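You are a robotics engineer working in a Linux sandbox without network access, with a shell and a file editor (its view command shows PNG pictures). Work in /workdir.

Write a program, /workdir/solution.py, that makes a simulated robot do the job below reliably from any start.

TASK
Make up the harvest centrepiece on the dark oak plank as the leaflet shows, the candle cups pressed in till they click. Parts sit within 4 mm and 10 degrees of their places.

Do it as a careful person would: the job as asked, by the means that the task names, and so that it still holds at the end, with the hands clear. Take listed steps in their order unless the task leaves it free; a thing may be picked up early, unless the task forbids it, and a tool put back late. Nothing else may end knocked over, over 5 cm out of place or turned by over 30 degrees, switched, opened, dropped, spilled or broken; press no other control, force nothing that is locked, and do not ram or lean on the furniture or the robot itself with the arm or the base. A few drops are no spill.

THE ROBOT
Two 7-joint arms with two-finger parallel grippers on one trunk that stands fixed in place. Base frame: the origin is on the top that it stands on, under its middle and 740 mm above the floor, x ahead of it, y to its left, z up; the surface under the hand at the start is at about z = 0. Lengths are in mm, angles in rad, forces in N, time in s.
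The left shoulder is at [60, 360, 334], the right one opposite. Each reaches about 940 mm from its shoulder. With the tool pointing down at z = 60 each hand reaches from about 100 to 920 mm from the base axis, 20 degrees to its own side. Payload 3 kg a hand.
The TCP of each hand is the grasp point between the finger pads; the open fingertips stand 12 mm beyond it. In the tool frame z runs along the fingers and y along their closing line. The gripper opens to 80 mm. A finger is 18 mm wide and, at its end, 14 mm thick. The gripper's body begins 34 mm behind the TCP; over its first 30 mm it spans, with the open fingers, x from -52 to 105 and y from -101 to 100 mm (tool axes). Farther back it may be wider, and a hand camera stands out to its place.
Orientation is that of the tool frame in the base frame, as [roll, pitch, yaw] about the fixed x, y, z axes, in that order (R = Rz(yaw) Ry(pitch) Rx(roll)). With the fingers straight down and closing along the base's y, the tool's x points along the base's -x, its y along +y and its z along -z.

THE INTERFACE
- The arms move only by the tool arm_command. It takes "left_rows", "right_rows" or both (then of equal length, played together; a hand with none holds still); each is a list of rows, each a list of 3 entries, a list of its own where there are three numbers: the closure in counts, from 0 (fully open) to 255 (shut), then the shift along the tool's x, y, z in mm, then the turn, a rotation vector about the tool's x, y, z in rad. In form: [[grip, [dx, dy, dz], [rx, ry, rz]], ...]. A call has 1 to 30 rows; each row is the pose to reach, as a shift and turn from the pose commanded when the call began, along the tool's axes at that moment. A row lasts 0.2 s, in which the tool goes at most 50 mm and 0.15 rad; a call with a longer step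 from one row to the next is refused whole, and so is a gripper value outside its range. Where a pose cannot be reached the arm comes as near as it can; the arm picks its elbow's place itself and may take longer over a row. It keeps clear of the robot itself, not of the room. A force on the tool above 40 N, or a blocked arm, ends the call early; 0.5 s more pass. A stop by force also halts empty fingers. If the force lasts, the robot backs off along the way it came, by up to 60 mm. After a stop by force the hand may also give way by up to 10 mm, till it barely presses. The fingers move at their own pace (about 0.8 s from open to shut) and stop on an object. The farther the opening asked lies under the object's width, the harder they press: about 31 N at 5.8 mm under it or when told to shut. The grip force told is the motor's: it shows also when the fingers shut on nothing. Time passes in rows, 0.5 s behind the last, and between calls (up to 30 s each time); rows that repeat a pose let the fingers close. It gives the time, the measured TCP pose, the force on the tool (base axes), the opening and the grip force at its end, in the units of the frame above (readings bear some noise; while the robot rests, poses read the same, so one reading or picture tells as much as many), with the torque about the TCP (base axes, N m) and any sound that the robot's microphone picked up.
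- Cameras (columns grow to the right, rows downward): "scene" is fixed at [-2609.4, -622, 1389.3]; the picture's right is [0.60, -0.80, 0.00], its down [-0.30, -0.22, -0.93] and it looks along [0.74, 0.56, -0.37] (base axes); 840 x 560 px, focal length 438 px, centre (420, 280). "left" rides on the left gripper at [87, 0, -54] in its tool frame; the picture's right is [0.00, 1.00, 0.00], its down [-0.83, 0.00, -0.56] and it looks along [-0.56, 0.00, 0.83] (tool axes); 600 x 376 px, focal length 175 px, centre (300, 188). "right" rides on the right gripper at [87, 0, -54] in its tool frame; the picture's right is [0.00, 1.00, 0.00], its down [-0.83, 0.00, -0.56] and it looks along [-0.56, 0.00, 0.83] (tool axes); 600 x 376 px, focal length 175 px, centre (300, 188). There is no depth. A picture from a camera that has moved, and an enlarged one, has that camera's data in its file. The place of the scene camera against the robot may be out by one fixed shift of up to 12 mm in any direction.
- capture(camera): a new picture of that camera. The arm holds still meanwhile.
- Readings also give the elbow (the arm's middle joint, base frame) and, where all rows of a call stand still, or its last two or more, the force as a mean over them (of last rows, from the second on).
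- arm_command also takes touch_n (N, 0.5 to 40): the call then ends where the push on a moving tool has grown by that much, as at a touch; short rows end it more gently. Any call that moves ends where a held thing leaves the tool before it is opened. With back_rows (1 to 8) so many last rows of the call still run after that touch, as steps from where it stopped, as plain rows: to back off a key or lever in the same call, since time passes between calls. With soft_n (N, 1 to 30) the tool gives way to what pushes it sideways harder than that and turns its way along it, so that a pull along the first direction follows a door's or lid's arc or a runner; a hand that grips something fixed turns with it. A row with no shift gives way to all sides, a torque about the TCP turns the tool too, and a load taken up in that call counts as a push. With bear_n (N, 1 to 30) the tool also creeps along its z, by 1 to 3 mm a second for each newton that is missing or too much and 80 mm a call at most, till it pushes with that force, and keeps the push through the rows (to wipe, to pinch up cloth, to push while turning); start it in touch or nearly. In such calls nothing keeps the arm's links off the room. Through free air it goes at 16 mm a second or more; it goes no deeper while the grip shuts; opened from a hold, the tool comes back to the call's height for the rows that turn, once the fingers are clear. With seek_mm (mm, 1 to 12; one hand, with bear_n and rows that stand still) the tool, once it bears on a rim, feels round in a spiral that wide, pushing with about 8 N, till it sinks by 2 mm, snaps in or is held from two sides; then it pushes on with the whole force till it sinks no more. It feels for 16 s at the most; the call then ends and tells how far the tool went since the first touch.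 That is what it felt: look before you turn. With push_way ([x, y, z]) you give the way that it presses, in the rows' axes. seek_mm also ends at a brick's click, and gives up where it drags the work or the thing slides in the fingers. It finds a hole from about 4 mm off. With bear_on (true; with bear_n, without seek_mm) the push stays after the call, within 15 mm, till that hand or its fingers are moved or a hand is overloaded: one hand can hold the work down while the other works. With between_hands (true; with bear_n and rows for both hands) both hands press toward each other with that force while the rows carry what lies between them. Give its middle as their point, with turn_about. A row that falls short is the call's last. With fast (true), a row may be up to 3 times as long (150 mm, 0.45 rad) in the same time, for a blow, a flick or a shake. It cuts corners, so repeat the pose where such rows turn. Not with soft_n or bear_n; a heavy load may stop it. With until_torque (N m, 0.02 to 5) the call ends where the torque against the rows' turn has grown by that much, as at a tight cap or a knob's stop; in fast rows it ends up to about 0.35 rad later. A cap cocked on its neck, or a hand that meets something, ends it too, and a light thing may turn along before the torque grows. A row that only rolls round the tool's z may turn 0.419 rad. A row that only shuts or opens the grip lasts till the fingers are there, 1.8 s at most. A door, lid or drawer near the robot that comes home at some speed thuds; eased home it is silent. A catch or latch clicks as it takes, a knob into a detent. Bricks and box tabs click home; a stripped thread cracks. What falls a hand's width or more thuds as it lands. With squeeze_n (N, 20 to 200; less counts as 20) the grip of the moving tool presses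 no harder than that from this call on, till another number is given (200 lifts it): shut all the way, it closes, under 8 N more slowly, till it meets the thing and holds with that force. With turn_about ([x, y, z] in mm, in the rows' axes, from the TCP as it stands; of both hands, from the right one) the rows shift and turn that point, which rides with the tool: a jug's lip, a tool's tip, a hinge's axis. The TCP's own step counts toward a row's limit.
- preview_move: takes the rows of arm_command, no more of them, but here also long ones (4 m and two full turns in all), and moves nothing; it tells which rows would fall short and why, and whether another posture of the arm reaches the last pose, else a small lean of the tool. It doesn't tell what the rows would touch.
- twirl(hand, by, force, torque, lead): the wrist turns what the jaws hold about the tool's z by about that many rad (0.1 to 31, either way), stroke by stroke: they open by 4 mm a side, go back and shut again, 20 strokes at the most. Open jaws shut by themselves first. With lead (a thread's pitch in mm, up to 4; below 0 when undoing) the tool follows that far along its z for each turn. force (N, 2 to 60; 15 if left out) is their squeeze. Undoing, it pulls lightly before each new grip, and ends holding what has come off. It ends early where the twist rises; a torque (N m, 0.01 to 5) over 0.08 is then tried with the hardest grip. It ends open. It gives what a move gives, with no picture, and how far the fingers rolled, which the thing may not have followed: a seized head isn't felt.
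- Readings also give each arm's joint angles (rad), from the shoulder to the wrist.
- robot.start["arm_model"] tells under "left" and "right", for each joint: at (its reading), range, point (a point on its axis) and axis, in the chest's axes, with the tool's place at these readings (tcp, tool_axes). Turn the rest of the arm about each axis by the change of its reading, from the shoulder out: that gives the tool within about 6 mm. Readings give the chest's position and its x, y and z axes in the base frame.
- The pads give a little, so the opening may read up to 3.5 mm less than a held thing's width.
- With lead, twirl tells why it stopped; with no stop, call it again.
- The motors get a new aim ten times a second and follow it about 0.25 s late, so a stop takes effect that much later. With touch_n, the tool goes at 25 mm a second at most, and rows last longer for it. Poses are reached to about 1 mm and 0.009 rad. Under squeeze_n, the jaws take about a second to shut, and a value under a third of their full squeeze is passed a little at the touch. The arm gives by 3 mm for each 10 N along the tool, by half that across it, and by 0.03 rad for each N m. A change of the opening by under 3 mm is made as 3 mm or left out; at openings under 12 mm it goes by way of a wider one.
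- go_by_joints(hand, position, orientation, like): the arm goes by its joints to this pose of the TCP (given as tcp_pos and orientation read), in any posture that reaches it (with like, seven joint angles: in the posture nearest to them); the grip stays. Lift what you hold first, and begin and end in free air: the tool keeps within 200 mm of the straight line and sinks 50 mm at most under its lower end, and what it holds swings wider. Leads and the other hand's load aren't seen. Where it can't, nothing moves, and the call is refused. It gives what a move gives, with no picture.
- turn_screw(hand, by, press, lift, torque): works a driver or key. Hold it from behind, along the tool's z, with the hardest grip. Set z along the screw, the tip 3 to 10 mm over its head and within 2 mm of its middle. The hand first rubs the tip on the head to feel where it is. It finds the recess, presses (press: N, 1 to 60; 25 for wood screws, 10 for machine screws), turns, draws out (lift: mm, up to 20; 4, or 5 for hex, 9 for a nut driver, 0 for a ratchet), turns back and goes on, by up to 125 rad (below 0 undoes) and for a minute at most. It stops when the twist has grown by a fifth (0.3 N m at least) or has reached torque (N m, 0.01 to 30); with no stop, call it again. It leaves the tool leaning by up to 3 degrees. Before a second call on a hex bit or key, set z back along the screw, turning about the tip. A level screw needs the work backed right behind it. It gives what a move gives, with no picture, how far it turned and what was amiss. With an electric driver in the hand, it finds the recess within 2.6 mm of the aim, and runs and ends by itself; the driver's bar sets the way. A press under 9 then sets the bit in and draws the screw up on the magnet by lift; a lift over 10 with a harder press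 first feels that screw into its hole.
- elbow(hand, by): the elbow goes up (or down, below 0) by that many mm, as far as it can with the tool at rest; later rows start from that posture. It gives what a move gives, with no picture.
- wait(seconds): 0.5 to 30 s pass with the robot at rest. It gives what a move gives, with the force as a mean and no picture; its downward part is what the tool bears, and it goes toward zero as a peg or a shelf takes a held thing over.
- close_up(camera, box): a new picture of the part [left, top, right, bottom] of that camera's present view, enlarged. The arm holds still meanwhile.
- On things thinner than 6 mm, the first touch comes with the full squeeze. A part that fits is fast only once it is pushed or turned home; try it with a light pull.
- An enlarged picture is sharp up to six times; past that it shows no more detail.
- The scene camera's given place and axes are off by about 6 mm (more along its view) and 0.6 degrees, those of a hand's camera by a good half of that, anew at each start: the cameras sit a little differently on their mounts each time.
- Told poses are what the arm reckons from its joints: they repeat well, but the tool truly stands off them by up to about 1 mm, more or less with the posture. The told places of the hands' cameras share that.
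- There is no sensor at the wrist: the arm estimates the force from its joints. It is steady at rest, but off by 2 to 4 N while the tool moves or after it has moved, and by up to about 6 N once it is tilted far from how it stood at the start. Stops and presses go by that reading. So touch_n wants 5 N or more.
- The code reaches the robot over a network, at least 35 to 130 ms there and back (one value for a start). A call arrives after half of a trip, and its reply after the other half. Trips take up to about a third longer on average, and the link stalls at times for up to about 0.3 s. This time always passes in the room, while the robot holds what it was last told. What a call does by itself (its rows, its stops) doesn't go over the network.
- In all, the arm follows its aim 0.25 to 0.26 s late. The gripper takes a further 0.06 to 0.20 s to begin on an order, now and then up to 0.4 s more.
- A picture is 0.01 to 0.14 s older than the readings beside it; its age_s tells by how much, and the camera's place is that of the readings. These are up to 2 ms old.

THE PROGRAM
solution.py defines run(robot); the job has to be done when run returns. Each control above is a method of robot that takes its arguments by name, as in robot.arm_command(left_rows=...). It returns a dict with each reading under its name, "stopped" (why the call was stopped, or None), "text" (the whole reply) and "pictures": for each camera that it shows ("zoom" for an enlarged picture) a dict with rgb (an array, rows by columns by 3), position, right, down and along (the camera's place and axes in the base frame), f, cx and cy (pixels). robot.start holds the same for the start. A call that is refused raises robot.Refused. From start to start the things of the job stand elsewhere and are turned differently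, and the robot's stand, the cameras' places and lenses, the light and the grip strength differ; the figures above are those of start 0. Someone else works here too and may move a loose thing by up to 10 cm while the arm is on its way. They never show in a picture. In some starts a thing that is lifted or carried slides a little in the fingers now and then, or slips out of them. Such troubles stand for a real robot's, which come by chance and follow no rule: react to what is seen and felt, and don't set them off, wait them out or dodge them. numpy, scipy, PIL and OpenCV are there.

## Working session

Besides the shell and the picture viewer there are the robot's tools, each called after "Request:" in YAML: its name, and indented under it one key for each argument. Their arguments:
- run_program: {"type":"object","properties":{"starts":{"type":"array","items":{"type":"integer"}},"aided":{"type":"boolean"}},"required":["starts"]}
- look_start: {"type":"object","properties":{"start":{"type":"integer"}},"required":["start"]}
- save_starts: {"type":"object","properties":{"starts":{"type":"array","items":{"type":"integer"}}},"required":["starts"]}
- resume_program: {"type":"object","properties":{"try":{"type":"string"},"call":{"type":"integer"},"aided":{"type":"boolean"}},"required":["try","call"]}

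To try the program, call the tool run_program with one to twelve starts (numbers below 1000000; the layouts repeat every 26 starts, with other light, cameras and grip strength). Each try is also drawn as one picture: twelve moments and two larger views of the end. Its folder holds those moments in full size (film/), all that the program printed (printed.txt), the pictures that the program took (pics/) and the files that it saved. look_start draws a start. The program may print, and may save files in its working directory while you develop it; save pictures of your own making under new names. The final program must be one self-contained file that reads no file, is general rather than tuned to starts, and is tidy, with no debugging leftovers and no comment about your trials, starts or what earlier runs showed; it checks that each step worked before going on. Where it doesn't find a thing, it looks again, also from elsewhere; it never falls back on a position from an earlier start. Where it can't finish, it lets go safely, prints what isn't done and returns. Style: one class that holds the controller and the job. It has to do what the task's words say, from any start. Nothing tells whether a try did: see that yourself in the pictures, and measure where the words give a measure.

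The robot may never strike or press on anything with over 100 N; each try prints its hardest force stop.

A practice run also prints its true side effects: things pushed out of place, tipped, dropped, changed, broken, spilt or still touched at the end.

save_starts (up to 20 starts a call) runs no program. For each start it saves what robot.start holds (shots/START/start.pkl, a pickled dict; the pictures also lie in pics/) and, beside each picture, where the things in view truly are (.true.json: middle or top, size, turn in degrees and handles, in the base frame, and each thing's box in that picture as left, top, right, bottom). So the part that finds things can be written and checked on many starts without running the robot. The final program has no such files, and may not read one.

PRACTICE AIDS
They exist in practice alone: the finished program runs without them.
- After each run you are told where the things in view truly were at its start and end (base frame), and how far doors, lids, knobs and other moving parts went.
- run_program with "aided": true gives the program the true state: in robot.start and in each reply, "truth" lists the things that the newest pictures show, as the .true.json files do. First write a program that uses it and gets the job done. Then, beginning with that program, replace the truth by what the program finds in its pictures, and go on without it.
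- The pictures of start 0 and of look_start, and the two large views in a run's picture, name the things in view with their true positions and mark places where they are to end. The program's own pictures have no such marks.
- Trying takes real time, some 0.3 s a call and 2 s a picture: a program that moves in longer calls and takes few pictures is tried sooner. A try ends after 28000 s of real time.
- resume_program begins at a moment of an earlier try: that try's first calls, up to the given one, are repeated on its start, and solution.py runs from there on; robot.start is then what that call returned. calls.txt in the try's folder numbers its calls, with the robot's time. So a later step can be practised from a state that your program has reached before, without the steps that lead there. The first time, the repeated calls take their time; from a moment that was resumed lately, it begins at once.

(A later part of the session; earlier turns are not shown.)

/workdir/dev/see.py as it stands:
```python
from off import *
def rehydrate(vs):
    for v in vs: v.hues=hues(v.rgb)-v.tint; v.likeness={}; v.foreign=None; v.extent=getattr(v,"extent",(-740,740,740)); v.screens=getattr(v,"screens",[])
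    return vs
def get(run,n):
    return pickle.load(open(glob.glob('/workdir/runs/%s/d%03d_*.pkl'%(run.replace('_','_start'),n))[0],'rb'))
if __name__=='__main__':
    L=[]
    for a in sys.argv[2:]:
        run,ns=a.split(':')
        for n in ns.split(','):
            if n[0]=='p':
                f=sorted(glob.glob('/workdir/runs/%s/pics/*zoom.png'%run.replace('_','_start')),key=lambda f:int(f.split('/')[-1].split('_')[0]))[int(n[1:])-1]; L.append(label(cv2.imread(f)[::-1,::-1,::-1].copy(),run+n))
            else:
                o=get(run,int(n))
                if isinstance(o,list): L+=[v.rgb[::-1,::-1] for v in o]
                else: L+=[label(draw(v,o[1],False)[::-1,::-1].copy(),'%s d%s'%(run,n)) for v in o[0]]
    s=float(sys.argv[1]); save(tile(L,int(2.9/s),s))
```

```bash
cd /workdir && sed -n '/===== candle cup 4/,/SETBACK/p' runs/027_start55/log.txt | head -40 | cut -c1-230; python3 - <<'EOF'
import glob,re
for f in sorted(glob.glob('/workdir/runs/02[5-7]_*/log.txt')):
    cur=None; o={}
    for l in open(f):
        m=re.search(r'===== (\w+) gourd',l)
        if m: cur=m[1]
        elif '=====' in l: cur=None
        if cur:
            m=re.search(r'shut (\S+) (\S+)',l)
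            if m: o.setdefault(cur,[]).append('%s/%s'%(m[1],m[2]))
            m=re.search(r'measured.* open (\S+)',l)
            if m: o[cur].append('>'+m[1])
    print(f.split('/')[3], ' | '.join(k[0]+' '+' '.join(v) for k,v in o.items()))
EOF
```

```text
[ 576] ===== candle cup 4 t 413.9 cpu 86.65
[ 590] examine candle cup [206.92 305.81  29.74] [-0.36  1.16  1.14] tilt 1.37 fit 0.81 8
[ 601] direct 0 28 [0] R3/l16,16/a-16/s0/h0.0/o18/w28
[ 608]   check 48 0.48 0.69
[ 617]   shut 28.1 27.1 [0.09 0.46 0.46] [-0.23  0.15  1.21]
[ 621] over R2/l16/a-16/s0/h0.0/o12/w28 [ 0.32 -0.17  0.13  2.76  0.09  0.82 -3.05]
[ 655]   anchor [(49, [3, 4, 8]), (50, [4, 8])] [0.54 0.04] 0.09 [ 0.09  0.32  0.09 -0.33 -0.34  0.1 ] max 0.11
[ 656] measured candle cup [0.8  0.41 1.47] 0.87 fit 0.49 open 28.1 sep 72 9
[ 669]   aligned [0.09 0.14 0.27] [-2.2  0.2  0.9]
[ 674]   shift right [ -0.  -0. -18.] stopped in row 12 (right hand): the force on the tool changed by as much as was asked; the commanded pose now lies on the row's line, as far along as the tool got None [-0.1  1.4  2.9]
[ 675]   push 12.07 [2.04 1.24 1.9 ] [-0.21 -0.46] False
[ 677]   push 11.87 [1.24 0.85 4.34] [-0.01 -0.46] False
[ 679]   push 10.97 [-0.15  0.98  6.5 ] [ 0.49 -0.16] False
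[ 682]   push 9.37 [-0.06  0.18  5.91] [ 0.79 -0.26] False
[ 684]   push 7.27 [ 1.1  -0.24  5.94] [ 0.69 -0.46] False
[ 686]   push 6.87 [ 0.72 -0.32  7.71] [ 0.79 -0.36] False
[ 688]   push 6.07 [ 1.91 -1.67 11.08] [ 0.69 -0.36] False
[ 690]   push 5.57 [ 0.46 -2.55 14.2 ] [ 1.19 -0.06] False
[ 692]   push 4.77 [ 0.77 -2.42 15.38] [ 1.59 -0.06] False
[ 695]   push 4.07 [ 1.46  0.27 16.27] [ 2.29 -0.16] False
[ 697]   push 3.07 [ 0.92 -0.15 17.94] [2.69 0.04] False
[ 699]   push 2.67 [-1.26 -1.18 21.72] [2.69 0.04] False
[ 701]   push 2.57 [-3.45 -1.7  27.98] [2.69 0.24] False
[ 704]   push 2.38 [-4.54 -1.96 31.13] [2.69 0.14] False
[ 706]   push 2.18 [-4.15 -0.21 36.36] [2.69 0.24] False
[ 713]   shift right [ 0.    0.   46.43] None snap [ -1.3   3.4 -10.2]
[ 713] SHORT right [ 0.    0.   46.43] [ -3.8   -1.5  -15.63] own 226.32 other 481.58 430.6 plinth 60.0 mast 60.0 joint 0.26
[ 746]   anchor NONE [51, 52]
[ 746] NO MEASURE 2
[ 760] SWING right stopped (right hand): the held thing left the tool; the commanded pose is now the measured one None [ 0.28 -0.32  0.22  1.98  0.12  0.6  -2.26] [ 0.07  0.14 -0.15  0.66  0.06  0.24 -0.81]
[ 760] SETBACK the candle cup is not in the fingers
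[ 760] ===== candle cup 4 t 557.6 cpu 98.39
[ 784] stock 10
[ 784] extent (np.float64(-730.0), np.float64(525.0), np.float64(775.0))
[ 785]   anchor [(53, [1, 3, 5, 6, 7, 8]), (54, [1, 3, 5, 6, 7]), (55, []), (56, []), (57, []), (58, [1, 3, 5, 6, 7, 8]), (59, [1, 3, 5, 6, 7, 8]), (60, [3, 8]), (61, [3, 7, 8]), (62, [3, 7, 8])] [-0.51  1.37] 0.06 [-0.58  0.89 -1
[ 785]   spot short candle [401.22 269.93  63.  ] tilt 0.0 fit 0.78 0.78
[ 785]   spot short candle [409.13 195.35  63.  ] tilt 0.0 fit 0.85 0.85
[ 787]   spot heather posy [ 234.91 -619.52    9.1 ] tilt 82.41 fit 0.41 0.41
[ 790]   spot heather posy [ 186.38 -157.52    9.94] tilt 80.6 fit 0.59 0.59
[ 793]   spot orange gourd [ 472.68 -133.64   20.71] tilt 57.55 fit 0.74 0.74
025_start12 w 42.6/18.2 >42.6 | o 43.2/18.6 >43.2 | g 42.8/18.4 >42.8 >42.8 >42.8 | s 42.8/18.2 >42.8
025_start26 w 41.7/16.8 >41.7 | o 43.2/16.8 >43.2 | g 41.1/17.3 40.8/18.0 >40.5 >40.5 | s 42.9/18.1 >42.9 >42.9
025_start27 
025_start28 w 42.6/17.1 >42.6 | o 43.4/15.7 >43.4 | g 4.4/16.8 40.6/15.7 >40.6 | s 42.2/17.6 >42.2
025_start30 w 42.5/15.9 >42.5 | o 43.9/16.3 >43.9 | g 42.5/15.8 42.8/16.1 >42.8 >42.8 >42.8
025_start31 w 43.1/17.4 >43.2 | o 43.3/17.1 >43.2 | g 4.1/20.2 41.0/18.1 41.0/16.8 41.0/17.8 40.3/18.7 41.0/19.2 40.9/17.2 40.4/18.5 40.2/19.0 40.1/19.0
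025_start36 w 41.8/17.1 41.4/17.0 41.1/17.2 41.1/18.0 40.7/17.6 40.7/18.1 40.7/17.6 40.7/17.9 40.3/17.2 40.7/18.4
025_start37 
025_start39 w 42.3/18.7 38.5/17.4 42.3/16.8 >41.6 | o 43.0/17.7 >43.0 | g 43.0/16.9 42.3/18.3 >42.0 >42.0 | s 42.7/17.6 >42.3
025_start48 w 42.8/16.3 >42.8 | o 43.6/16.2 >43.6 | g 42.8/17.7 43.2/18.7 >43.2 | s 42.4/16.0 >42.4
026_start27 
026_start28 w 42.2/17.3 42.1/17.3 42.1/17.4 42.6/16.6 42.6/16.3 >42.5 | o 43.6/17.7 >43.4 | g 42.2/15.5 42.6/16.0 >42.6 | s 42.5/17.3 >42.2 >42.2
026_start30 w 42.5/16.4 >42.5 | o 43.9/16.5 >43.9 | g 42.5/17.2 42.2/17.1 >42.2 >42.2 | s 42.5/15.6 >42.5
026_start31 w 42.4/19.1 >42.2 | o 42.5/18.4 >42.5 | g 41.5/17.2 39.6/18.3 >39.6 >39.4 | s 41.9/18.9 >41.5
026_start32 w 42.0/17.0 >42.0 | o 42.4/17.7 43.2/18.9 >43.2 | g 42.0/17.1 40.8/18.9 >40.4 | s 42.0/17.6 >42.0
026_start34 w 42.8/19.7 >42.8 | o 42.6/18.7 43.5/19.5 >43.4 | g 42.8/17.0 43.1/17.2 >42.8 | s 42.1/19.0 >42.1
026_start35 w 41.6/17.6 >41.6 | o 38.2/17.9 43.4/16.9 >43.4 | g 41.9/18.1 42.4/17.9 >42.1 | s 42.4/18.2 >42.4
026_start36 w 42.2/16.8 41.8/17.6 >41.4 >40.0 41.4/18.1 >41.4 | o 42.9/18.1 >42.9 | g 42.2/16.2 40.3/17.4 >40.3 | s 42.5/17.6 >42.5
026_start37 w 41.0/17.0 40.8/16.5 41.0/16.3 40.7/16.6 39.9/17.1 41.2/17.4 41.0/17.7 41.0/16.9 40.7/17.4
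026_start40 w 42.8/17.2 >42.1 | o 43.0/18.6 >43.0 >43.0 | g 42.3/17.9 42.4/17.0 >42.3 >42.3 >41.9 | s 42.6/16.8 41.9/18.1 >41.9
026_start41 w 42.3/17.6 43.0/18.8 43.0/18.6 42.3/17.6 >42.0 >42.0 >42.0 >42.0 >42.0 >42.0 >42.0 43.0/18.3 >43.0 | o 42.7/18.4 >42.7 | g 42.0/17.1 41.6/18.5 >41.6 | s 42.7/16.9 >42.7
026_start42 
027_start27 w 42.9/16.0 >42.9 | o 43.7/16.4 >43.3 | g 42.1/15.5 42.1/14.7 >42.1 | s 42.5/15.2 >42.5
027_start37 w 42.2/16.6 41.7/16.6 40.7/16.7 41.2/17.2 40.4/16.7 >40.4 >40.4 | o 43.3/16.9 >43.3 | g 42.6/17.3 42.5/17.3 >42.5 | s 42.2/16.4 >42.0
027_start42 w 43.2/18.7 >43.2 | o 43.2/17.0 >43.2 | g 42.6/18.1 42.8/17.9 >42.6 | s 42.8/18.8 >42.8
027_start43 w 41.6/17.5 >41.3 >41.3 | o 42.9/18.8 42.6/18.7 >42.6 | g 41.6/18.1 >41.6 | s 41.3/16.9 >40.3
027_start44 w 41.8/17.6 >41.8 | o 41.5/17.8 42.2/18.6 >42.3 | g 39.8/18.5 >38.8 | s 41.8/18.9 >41.7
027_start45 w 43.5/16.8 >43.5 | o 43.7/15.3 >43.7 | g 42.8/16.1 >42.8 | s 43.2/15.3 >43.2
027_start47 w 42.9/19.1 42.6/19.2 >42.2 | o 43.2/18.7 >43.2 | g 41.9/18.8 42.2/18.2 >42.2 | s 42.9/19.5 >42.6
027_start51 w 42.7/17.6 >42.6 | o 43.1/17.8 >43.1 | g 42.4/17.6 42.4/17.9 >42.4 | s 42.1/19.8 >42.1
027_start52 w 42.0/16.7 >42.0 | o 43.8/16.3 >43.8 | g 42.2/16.3 42.2/15.1 >42.2 | s 43.6/15.3 >42.9
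027_start55 w 42.5/15.1 43.6/15.2 >43.6 >43.2 >43.2 42.5/16.5 >42.5 >42.5 | o 43.6/15.5 >43.6 | g 42.8/14.5 42.8/16.7 >42.8 | s 40.0/16.6 42.8/14.5 >42.8
027_start59 w 41.9/18.3 >41.6 | o 42.6/17.7 >42.6 | g 40.9/19.2 40.9/20.3 >40.6 | s 40.9/18.4 40.6/18.6 >40.6
027_start64 w 42.1/17.4 >42.1 | o 43.4/17.4 >43.4 | g 43.0/17.7 >43.0 | s 42.4/18.8 >42.4
```

```bash
cd /workdir && head -3 runs/027_start44/calls.txt | cut -c1-300; awk '{print}' runs/027_start44/calls.txt | sed -n '640,800p' | cut -c1-110 | head -30
```

```text
1 0.9 s arm_command
2 2.3 s arm_command
3 4.8 s go_by_joints
640 1154.3 s go_by_joints
641 1155.3 s wait
642 1155.4 s close_up
643 1156.4 s go_by_joints
644 1158.9 s go_by_joints
645 1159.9 s wait
646 1160.0 s close_up
647 1161.2 s go_by_joints
648 1167.7 s go_by_joints
649 1168.7 s wait
650 1168.8 s close_up
651 1172.8 s go_by_joints
652 1175.2 s go_by_joints
653 1177.5 s arm_command
654 1179.5 s go_by_joints
655 1181.4 s go_by_joints
656 1182.7 s arm_command
657 1183.8 s wait
658 1183.8 s close_up
659 1184.8 s arm_command
660 1185.8 s arm_command
661 1186.7 s arm_command
662 1187.7 s arm_command
663 1188.6 s arm_command
664 1189.6 s arm_command
665 1194.7 s arm_command
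666 1196.9 s arm_command
667 1198.7 s arm_command
668 1200.2 s arm_command
669 1202.7 s go_by_joints
```

```bash
cd /workdir && sed -n '675,790p' runs/027_start44/calls.txt | awk '{printf "%s:%s:%s ", $1,$2,substr($4,1,3)}'; echo; cd dev && python3 see.py .9 027_44:27,31,32
```

```text
675:1215.1:go_ 676:1216.2:wai 677:1216.2:clo 678:1220.5:go_ 679:1221.8:arm 680:1222.8:arm 681:1223.7:arm 682:1224.7:arm 683:1225.6:arm 684:1226.6:arm 685:1233.1:arm 686:1234.2:wai 687:1235.5:arm 688:1236.3:arm 689:1237.6:arm 690:1239.4:arm 691:1240.5:arm 692:1241.5:go_ 693:1244.4:go_ 694:1246.5:go_ 695:1248.8:go_ 696:1249.9:wai 697:1249.9:clo 698:1254.8:go_ 699:1255.8:wai 700:1255.9:clo 701:1257.1:go_ 702:1259.7:go_ 703:1260.7:wai 704:1260.8:clo 705:1262.7:go_ 706:1263.8:wai 707:1263.8:clo 708:1270.1:go_ 709:1271.1:wai 710:1271.2:clo 711:1274.0:go_ 712:1276.5:go_ 713:1279.1:go_ 714:1281.6:arm 715:1284.7:go_ 716:1287.8:go_ 717:1289.2:arm 718:1290.2:wai 719:1290.3:clo 720:1291.3:arm 721:1293.0:arm 722:1293.9:arm 723:1294.9:arm 724:1295.8:arm 725:1296.8:arm 726:1301.7:arm 727:1302.7:arm 728:1305.0:arm 729:1306.8:arm 730:1308.3:arm 731:1312.9:go_ 732:1315.7:arm 733:1316.8:go_ 734:1320.0:go_ 735:1322.6:go_ 736:1323.7:wai 737:1323.7:clo 738:1327.0:go_ 739:1328.0:wai 740:1328.1:clo 741:1332.2:go_ 742:1333.2:arm 743:1334.3:arm 744:1340.9:arm 745:1342.0:wai 746:1343.3:arm 747:1344.7:arm 748:1345.4:arm 749:1346.8:arm 750:1348.5:arm 751:1349.7:arm 752:1351.1:go_ 753:1355.0:go_ 754:1356.0:wai 755:1356.1:clo 756:1358.3:go_ 757:1359.4:wai 758:1359.5:clo 759:1363.3:go_ 760:1365.7:go_ 761:1366.8:wai 762:1366.8:clo 763:1370.6:go_ 764:1371.6:wai 765:1371.7:clo 766:1372.8:go_ 767:1374.7:go_ 768:1375.9:go_ 769:1377.0:wai 770:1377.0:clo 771:1379.8:go_ 772:1381.8:go_ 773:1383.7:go_ 774:1386.5:arm 775:1389.2:go_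 776:1390.5:arm 777:1391.6:wai 778:1391.6:clo 779:1392.6:arm 780:1397.8:arm 781:1400.1:arm 782:1402.0:arm 783:1403.6:arm 784:1406.5:go_ 785:1408.5:go_ 786:1409.6:go_ 787:1412.4:arm 788:1415.1:go_ 789:1416.0:go_ 790:1417.0:wai 
```

View /workdir/v/b.png

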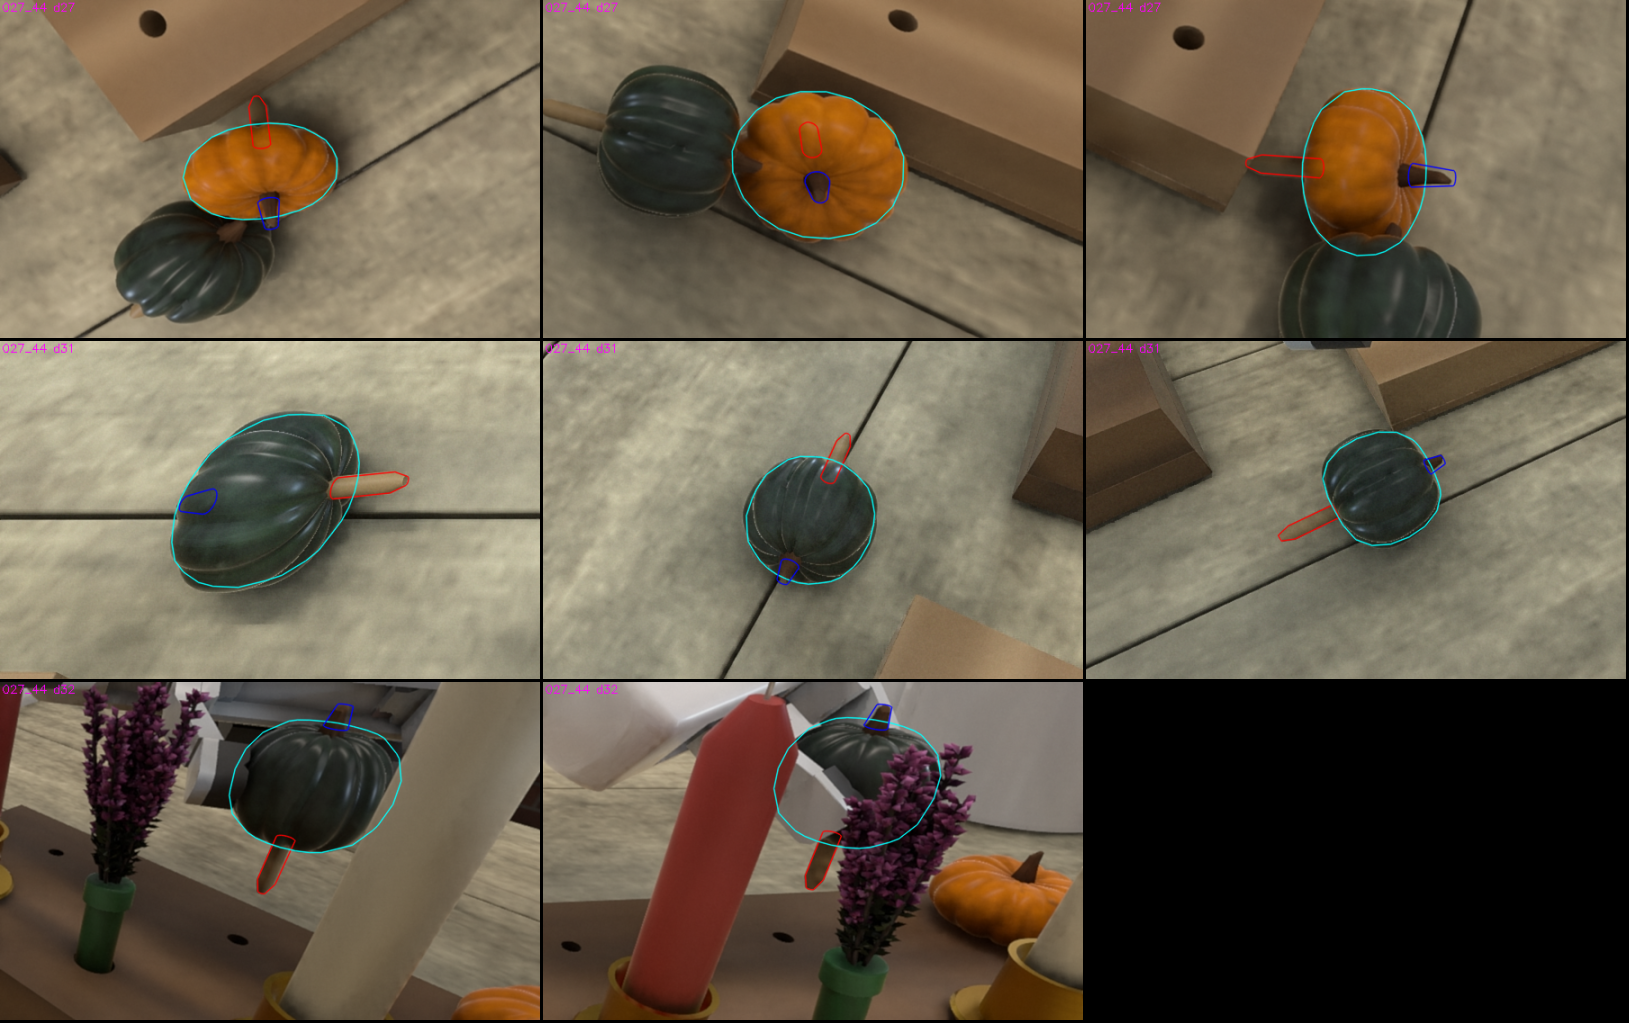

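```bash
cd /workdir && cp solution.py /tmp/solution_keep.py && printf 'def run(robot):\n    print(robot.start["text"][:600])\n' > solution.py
```

```text
(no output)
```

Request:
resume_program:
  try: "027_start44"
  call: 726

```text
start 44: the program ran to its end; ended at 1302 s after 0 calls; force stops 0; side effects: none; picture: runs/028_start44/film.png
truly, at the start (base frame, mm): oak plank middle [321.0, 130.0, 23.0], turned -86.0 degrees; short candle middle [381.0, 476.0, 63.0], turned -87.0 degrees; tall candle middle [377.0, 551.0, 83.0], turned -87.0 degrees; short candle middle [384.0, 402.0, 63.0], turned -87.0 degrees; white gourd middle [367.0, -402.0, 30.0], turned -122.0 degrees; orange gourd middle [229.0, -144.0, 18.0], turned -119.0 degrees; green gourd middle [209.0, -95.0, 22.0], turned -74.0 degrees; striped gourd middle [436.0, -42.0, 31.0], turned -106.0 degrees; heather posy middle [418.0, -111.0, 14.0], turned -112.0 degrees; heather posy middle [85.0, -137.0, 14.0], turned -141.0 degrees; candle cup middle [460.0, 388.0, 21.0], turned -176.0 degrees; candle cup middle [218.0, 358.0, 21.0], turned 106.0 degrees; candle cup middle [444.0, 119.0, 21.0], turned 29.0 degrees; centrepiece leaflet middle [642.0, 94.0, 133.0], turned -94.0 degrees; candle block middle [346.0, 475.0, 17.0], turned -87.0 degrees; gourd block middle [325.0, -235.0, 17.0], turned -90.0 degrees
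truly, at the end (base frame, mm): oak plank middle [321.0, 130.0, 23.0], turned -86.0 degrees; short candle middle [358.0, 3.0, 107.0], turned 171.0 degrees; tall candle middle [349.0, 133.0, 127.0], turned -150.0 degrees; short candle middle [340.0, 263.0, 106.0], turned -28.0 degrees; white gourd middle [282.0, 254.0, 53.0], turned 148.0 degrees; orange gourd middle [288.0, 170.0, 51.0], turned 93.0 degrees; green gourd middle [210.0, -98.0, 23.0], turned 167.0 degrees; striped gourd middle [436.0, -42.0, 31.0], turned -106.0 degrees; heather posy middle [340.0, 192.0, 81.0], turned -41.0 degrees; heather posy middle [351.0, 63.0, 81.0], turned -98.0 degrees; candle cup middle [358.0, 3.0, 51.0], turned -155.0 degrees; candle cup middle [349.0, 132.0, 51.0], turned -16.0 degrees; gourd block middle [325.0, -235.0, 17.0], turned -90.0 degrees
time: 1301.7
left_tcp_pos: [209.9, -105.7, 24.8]
left_orientation: [-2.925, 0.624, -1.38]
left_ft_force: [-0.8, 0.7, 1.9]
left_ft_torque: [-0.18, 0.15, 0.03]
left_opening: 62.6
left_grip_force: 0.0
left_joint angles: [1.061, 0.714, 0.297, 1.899, -0.454, 1.23, -2.939]
left_elbow: [169.1, 116.0, 521.0]
right_tcp_pos: [425.4, -612.6, 470.2]
right_orientation: [3.121, -0.115, -2.625]
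right_ft_force: [1.9, 1.9, -0.2]
right_ft_torque: [-0.08, 0.25, 0.08]
right_opening: 58.3
right_grip_force: 0.0
right_joint angles: [0.709, -0.665, -0.934, 2.005, -0.571, 1.679, -0.628]
right_elbow: [-15.9, -511.9, 61
```

Request:
resume_program:
  try: "027_start44"
  call: 730

```text
start 44: the program ran to its end; ended at 1308 s after 0 calls; force stops 0; side effects: cp green broken; cp green is still touched; picture: runs/029_start44/film.png
truly, at the start (base frame, mm): oak plank middle [321.0, 130.0, 23.0], turned -86.0 degrees; short candle middle [381.0, 476.0, 63.0], turned -87.0 degrees; tall candle middle [377.0, 551.0, 83.0], turned -87.0 degrees; short candle middle [384.0, 402.0, 63.0], turned -87.0 degrees; white gourd middle [367.0, -402.0, 30.0], turned -122.0 degrees; orange gourd middle [229.0, -144.0, 18.0], turned -119.0 degrees; green gourd middle [209.0, -95.0, 22.0], turned -74.0 degrees; striped gourd middle [436.0, -42.0, 31.0], turned -106.0 degrees; heather posy middle [418.0, -111.0, 14.0], turned -112.0 degrees; heather posy middle [85.0, -137.0, 14.0], turned -141.0 degrees; candle cup middle [460.0, 388.0, 21.0], turned -176.0 degrees; candle cup middle [218.0, 358.0, 21.0], turned 106.0 degrees; candle cup middle [444.0, 119.0, 21.0], turned 29.0 degrees; centrepiece leaflet middle [642.0, 94.0, 133.0], turned -94.0 degrees; candle block middle [346.0, 475.0, 17.0], turned -87.0 degrees; gourd block middle [325.0, -235.0, 17.0], turned -90.0 degrees
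truly, at the end (base frame, mm): oak plank middle [321.0, 130.0, 23.0], turned -86.0 degrees; short candle middle [358.0, 3.0, 107.0], turned 171.0 degrees; tall candle middle [349.0, 133.0, 127.0], turned -150.0 degrees; short candle middle [340.0, 263.0, 106.0], turned -28.0 degrees; white gourd middle [282.0, 254.0, 53.0], turned 148.0 degrees; orange gourd middle [288.0, 170.0, 51.0], turned 93.0 degrees; green gourd middle [210.0, -98.0, 113.0], turned 167.0 degrees; striped gourd middle [436.0, -42.0, 31.0], turned -106.0 degrees; heather posy middle [340.0, 192.0, 81.0], turned -41.0 degrees; heather posy middle [351.0, 63.0, 81.0], turned -98.0 degrees; candle cup middle [358.0, 3.0, 51.0], turned -155.0 degrees; candle cup middle [340.0, 262.0, 50.0], turned 35.0 degrees; candle cup middle [349.0, 132.0, 51.0], turned -16.0 degrees; gourd block middle [325.0, -235.0, 17.0], turned -90.0 degrees
time: 1308.3
left_tcp_pos: [210.1, -106.1, 115.1]
left_orientation: [-2.925, 0.624, -1.38]
left_ft_force: [-1.6, 0.9, 1.0]
left_ft_torque: [-0.11, -0.06, -0.08]
left_opening: 38.8
left_grip_force: 17.3
left_joint angles: [1.018, 0.529, 0.356, 1.936, -0.398, 1.368, -2.991]
left_elbow: [154.1, 152.0, 568.0]
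right_tcp_pos: [425.5, -612.5, 470.2]
right_orientation: [3.121, -0.115, -2.625]
right_ft_force: [1.9, 1.9, -0.3]
right_ft_torque: [-0.06, 0.25, 0.08]
right_opening: 58.3
right_grip_force: 0.0
right_joint angles: [0.709, -0.665, -0.934, 2.005, -0.571, 1.679, -0.628]
right_elbow: [-15.9, -511.
```

```bash
cd /workdir && cat > solution.py <<'EOF'
def run(robot):
    for o in (50,47,44,41):
        g=int(round(255*(1-o/80)))
        s=robot.arm_command(left_rows=[[g,[0,0,0],[0,0,0]]]*3)
        print(o,g,s['left_opening'],s['left_grip_force'],s['left_ft_force'],s.get('heard'),s['time'])
    s=robot.arm_command(left_rows=[[g,[0,0,-k*5],[0,0,0]] for k in range(1,9)])
    print(o,g,s['left_opening'],s['left_grip_force'],s['left_ft_force'],s.get('heard'),s['time'])
EOF
```

```text
(no output)
```

Request:
resume_program:
  try: "027_start44"
  call: 726

```text
start 44: the program ran to its end; ended at 1310 s after 5 calls; force stops 0; side effects: cp green is still touched; picture: runs/030_start44/film.png
truly, at the start (base frame, mm): oak plank middle [321.0, 130.0, 23.0], turned -86.0 degrees; short candle middle [381.0, 476.0, 63.0], turned -87.0 degrees; tall candle middle [377.0, 551.0, 83.0], turned -87.0 degrees; short candle middle [384.0, 402.0, 63.0], turned -87.0 degrees; white gourd middle [367.0, -402.0, 30.0], turned -122.0 degrees; orange gourd middle [229.0, -144.0, 18.0], turned -119.0 degrees; green gourd middle [209.0, -95.0, 22.0], turned -74.0 degrees; striped gourd middle [436.0, -42.0, 31.0], turned -106.0 degrees; heather posy middle [418.0, -111.0, 14.0], turned -112.0 degrees; heather posy middle [85.0, -137.0, 14.0], turned -141.0 degrees; candle cup middle [460.0, 388.0, 21.0], turned -176.0 degrees; candle cup middle [218.0,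 358.0, 21.0], turned 106.0 degrees; candle cup middle [444.0, 119.0, 21.0], turned 29.0 degrees; centrepiece leaflet middle [642.0, 94.0, 133.0], turned -94.0 degrees; candle block middle [346.0, 475.0, 17.0], turned -87.0 degrees; gourd block middle [325.0, -235.0, 17.0], turned -90.0 degrees
truly, at the end (base frame, mm): oak plank middle [321.0, 130.0, 23.0], turned -86.0 degrees; short candle middle [358.0, 3.0, 107.0], turned 171.0 degrees; tall candle middle [349.0, 133.0, 127.0], turned -150.0 degrees; short candle middle [340.0, 263.0, 106.0], turned -28.0 degrees; white gourd middle [282.0, 254.0, 53.0], turned 148.0 degrees; orange gourd middle [288.0, 170.0, 51.0], turned 93.0 degrees; green gourd middle [207.0, -122.0, 54.0], turned 166.0 degrees; striped gourd middle [436.0, -42.0, 31.0], turned -106.0 degrees; heather posy middle [340.0, 192.0, 81.0], turned -41.0 degrees; heather posy middle [351.0, 63.0, 81.0], turned -98.0 degrees; candle cup middle [358.0, 3.0, 51.0], turned -155.0 degrees; candle cup middle [340.0, 262.0, 50.0], turned 35.0 degrees; candle cup middle [349.0, 132.0, 51.0], turned -16.0 degrees; gourd block middle [325.0, -235.0, 17.0], turned -90.0 degrees
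50 96 49.5 0.1 [-0.7, 0.9, 2.0] None 1303.8
47 105 46.6 0.2 [-0.7, 0.9, 1.9] None 1304.9
44 115 44.2 2.7 [-0.7, 0.7, 2.1] None 1306.1
41 124 42.7 9.5 [-0.9, 0.9, 2.0] None 1307.4
41 124 42.7 9.9 [-0.9, 1.0, 0.3] None 1309.6
```

```bash
cd /workdir && cat > solution.py <<'EOF'
def run(robot):
    def pr(s): print(s['left_opening'],s['left_grip_force'],s['stopped'],s.get('heard'),s['time'])
    for o in (45.2,42.0,38.8):
        g=int(round(255*(1-o/80)))
        s=robot.arm_command(left_rows=[[g,[0,0,0],[0,0,0]]]*3); pr(s)
    pr(robot.arm_command(left_rows=[[g,[0,0,-k*10],[0,0,0]] for k in range(1,16)]))
    pr(robot.wait(seconds=30))
    pr(robot.go_by_joints(hand='left',position=[300,0,350],orientation=[3.14,0,3.14]))
    pr(robot.go_by_joints(hand='left',position=[450,300,350],orientation=[3.14,0.6,2]))
    pr(robot.wait(seconds=30))
EOF
```

```text
(no output)
```

Request:
resume_program:
  try: "027_start44"
  call: 726

```text
start 44: the program ran to its end; ended at 1379 s after 8 calls; force stops 0; side effects: cp green is still touched; picture: runs/031_start44/film.png
truly, at the start (base frame, mm): oak plank middle [321.0, 130.0, 23.0], turned -86.0 degrees; short candle middle [381.0, 476.0, 63.0], turned -87.0 degrees; tall candle middle [377.0, 551.0, 83.0], turned -87.0 degrees; short candle middle [384.0, 402.0, 63.0], turned -87.0 degrees; white gourd middle [367.0, -402.0, 30.0], turned -122.0 degrees; orange gourd middle [229.0, -144.0, 18.0], turned -119.0 degrees; green gourd middle [209.0, -95.0, 22.0], turned -74.0 degrees; striped gourd middle [436.0, -42.0, 31.0], turned -106.0 degrees; heather posy middle [418.0, -111.0, 14.0], turned -112.0 degrees; heather posy middle [85.0, -137.0, 14.0], turned -141.0 degrees; candle cup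 middle [460.0, 388.0, 21.0], turned -176.0 degrees; candle cup middle [218.0, 358.0, 21.0], turned 106.0 degrees; candle cup middle [444.0, 119.0, 21.0], turned 29.0 degrees; centrepiece leaflet middle [642.0, 94.0, 133.0], turned -94.0 degrees; candle block middle [346.0, 475.0, 17.0], turned -87.0 degrees; gourd block middle [325.0, -235.0, 17.0], turned -90.0 degrees
truly, at the end (base frame, mm): oak plank middle [321.0, 130.0, 23.0], turned -86.0 degrees; short candle middle [358.0, 3.0, 107.0], turned 171.0 degrees; tall candle middle [349.0, 133.0, 127.0], turned -150.0 degrees; short candle middle [340.0, 263.0, 106.0], turned -28.0 degrees; white gourd middle [282.0, 254.0, 53.0], turned 148.0 degrees; orange gourd middle [288.0, 170.0, 51.0], turned 93.0 degrees; green gourd middle [454.0, 294.0, 348.0], turned 29.0 degrees; striped gourd middle [436.0, -42.0, 31.0], turned -106.0 degrees; heather posy middle [340.0, 192.0, 81.0], turned -41.0 degrees; heather posy middle [351.0, 63.0, 81.0], turned -98.0 degrees; candle cup middle [358.0, 3.0, 51.0], turned -155.0 degrees; candle cup middle [340.0, 262.0, 50.0], turned 35.0 degrees; candle cup middle [349.0, 132.0, 51.0], turned -16.0 degrees; centrepiece leaflet middle [642.0, 94.0, 133.0], turned -94.0 degrees; candle block middle [346.0, 475.0, 17.0], turned -87.0 degrees
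44.9 1.1 None None 1304.0
43.4 6.7 None None 1305.3
41.8 13.4 None None 1306.5
41.8 13.3 None None 1309.2
41.8 13.7 None None 1339.8
41.8 13.8 None None 1344.9
41.8 13.6 None None 1348.1
41.8 13.4 None None 1378.6
```

```bash
cd /workdir && cp /tmp/solution_keep.py solution.py && python3 - <<'EOF'
import glob,re,numpy as np
for f in sorted(glob.glob('/workdir/runs/02[67]_*/log.txt')):
    cur=None; o=[]; P=[]
    for l in list(open(f))+['=====']:
        if '=====' in l:
            if P:
                P=np.array(P); i=np.abs(P[:,0]-8).argmin(); j=P[:,3].argmax()
                o.append('%s in%.1f mx%.0f@%.1f d%.1f f%.0f end%.1f'%(lean,np.hypot(*P[i,4:6]),P[j,3],P[j,0],np.hypot(*(P[j,4:6]-P[i,4:6])),np.hypot(*P[j,1:3]),P[-1,0]))
            cur='candle cup' in l; P=[]
        m=re.search(r'over \w+/(l\d+)',l)
        if m: lean=m[1]
        if cur and '  push' in l: P.append([float(x) for x in re.findall(r'-?\d+\.\d*',l)][:6])
    print(f.split('/')[3][-7:],' | '.join(o))
EOF
```

```text
start27 l0 in1.0 mx14@4.9 d0.1 f3 end1.5 | l8 in0.4 mx16@2.6 d0.2 f3 end1.1 | l16 in0.1 mx15@4.6 d0.4 f1 end1.8
start28 l24 in0.6 mx11@3.2 d0.2 f2 end0.9 | l24 in0.5 mx19@0.8 d0.4 f5 end0.8 | l8 in0.6 mx17@5.1 d0.7 f3 end2.0
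start30 l0 in0.5 mx14@2.1 d0.1 f2 end2.1 | l0 in0.1 mx13@0.5 d0.3 f2 end0.5 | l16 in0.4 mx17@5.0 d0.3 f3 end1.4
start31 l16 in1.0 mx20@0.9 d0.3 f3 end0.9 | l24 in0.4 mx17@3.9 d0.3 f4 end0.7 | l32 in0.4 mx18@4.1 d0.2 f5 end0.2
start32 l0 in0.4 mx18@4.9 d0.2 f4 end1.3 | l8 in0.3 mx18@4.3 d0.1 f3 end1.2 | l32 in0.5 mx17@0.4 d0.2 f4 end0.4
start34 l8 in0.1 mx20@4.7 d0.2 f5 end1.9 | l8 in0.4 mx16@5.0 d0.1 f5 end2.4 | l16 in0.5 mx18@4.8 d0.0 f4 end1.6
start35 l16 in0.5 mx19@4.7 d0.6 f3 end1.5 | l56 in0.5 mx18@5.1 d0.4 f2 end1.4 | l0 in1.1 mx17@1.1 d0.4 f3 end1.1
start36 l16 in0.2 mx15@4.1 d0.5 f2 end1.2 | l0 in0.3 mx15@3.2 d0.7 f2 end-0.9 | l32 in0.3 mx14@4.8 d0.2 f3 end1.8
start37 l8 in0.2 mx29@1.0 d1.7 f8 end1.0 | l8 in0.1 mx15@3.6 d1.0 f2 end1.1 | l48 in0.8 mx18@4.3 d0.1 f3 end0.4
start40 l8 in0.6 mx17@4.3 d0.8 f1 end0.9 | l40 in0.7 mx15@4.5 d0.3 f2 end1.4 | l32 in0.8 mx20@4.9 d0.1 f4 end1.0
start41 l40 in0.9 mx18@5.1 d0.3 f3 end2.1 | l0 in0.6 mx15@2.7 d0.1 f4 end1.4 | l0 in0.1 mx17@3.6 d0.1 f3 end1.4
start42 l0 in0.5 mx19@0.2 d1.0 f2 end0.2 | l8 in0.4 mx15@4.4 d0.5 f3 end0.9 | l32 in1.1 mx17@0.4 d0.1 f4 end0.4
start27 l0 in0.4 mx17@4.8 d0.4 f4 end1.4 | l8 in0.2 mx18@3.5 d1.6 f1 end0.8 | l16 in0.6 mx15@1.6 d0.3 f2 end1.6
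start37 l8 in0.5 mx27@3.1 d1.5 f8 end-0.1 | l8 in0.3 mx14@4.3 d0.3 f2 end0.8 | l48 in0.6 mx18@3.5 d0.2 f2 end1.9
start42 l16 in0.2 mx18@2.0 d0.2 f2 end2.0 | l16 in0.1 mx17@0.6 d0.4 f2 end0.6 | l24 in0.7 mx13@3.2 d0.5 f4 end1.4
start43 l56 in0.4 mx17@5.2 d0.2 f1 end1.4 | l0 in0.9 mx16@5.5 d0.5 f4 end2.1 | l48 in0.7 mx16@5.0 d0.2 f2 end1.9
start44 l8 in0.1 mx21@4.6 d0.1 f5 end0.9 | l0 in0.5 mx14@1.1 d0.2 f3 end1.1 | l16 in0.5 mx16@4.5 d0.5 f4 end1.8
start45 l0 in0.1 mx19@1.5 d0.1 f4 end1.5 | l24 in0.6 mx24@0.3 d0.8 f3 end0.3 | l40 in0.2 mx16@4.2 d0.1 f1 end0.7
start47 l0 in0.5 mx16@2.8 d0.3 f4 end1.6 | l16 in0.2 mx20@3.9 d0.1 f5 end0.5 | l40 in0.8 mx18@1.1 d0.1 f1 end1.1
start51 l16 in0.7 mx15@4.3 d0.5 f1 end1.1 | l32 in0.7 mx17@4.6 d0.2 f3 end1.2 | l42 in1.0 mx13@3.3 d0.1 f2 end1.7
start52 l0 in0.7 mx19@5.0 d0.2 f4 end2.4 | l56 in0.7 mx18@5.1 d0.3 f5 end1.3 | l0 in0.3 mx20@3.6 d1.9 f2 end1.1
start55 l0 in0.3 mx18@3.1 d0.4 f2 end-0.4 | l56 in0.8 mx22@4.3 d0.3 f3 end1.8 | l16 in0.8 mx36@2.2 d2.1 f4 end2.2 | l38 in0.9 mx20@1.9 d1.7 f2 end-1.5
start59 l48 in0.6 mx16@1.0 d0.3 f3 end1.0 | l16 in0.4 mx18@4.2 d0.5 f3 end1.7 | l24 in0.3 mx19@4.5 d0.2 f6 end1.4
start64 l24 in0.1 mx19@4.9 d0.3 f2 end1.0 | l32 in0.2 mx22@0.4 d0.3 f2 end0.4 | l40 in0.1 mx19@1.3 d0.1 f1 end1.3
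```

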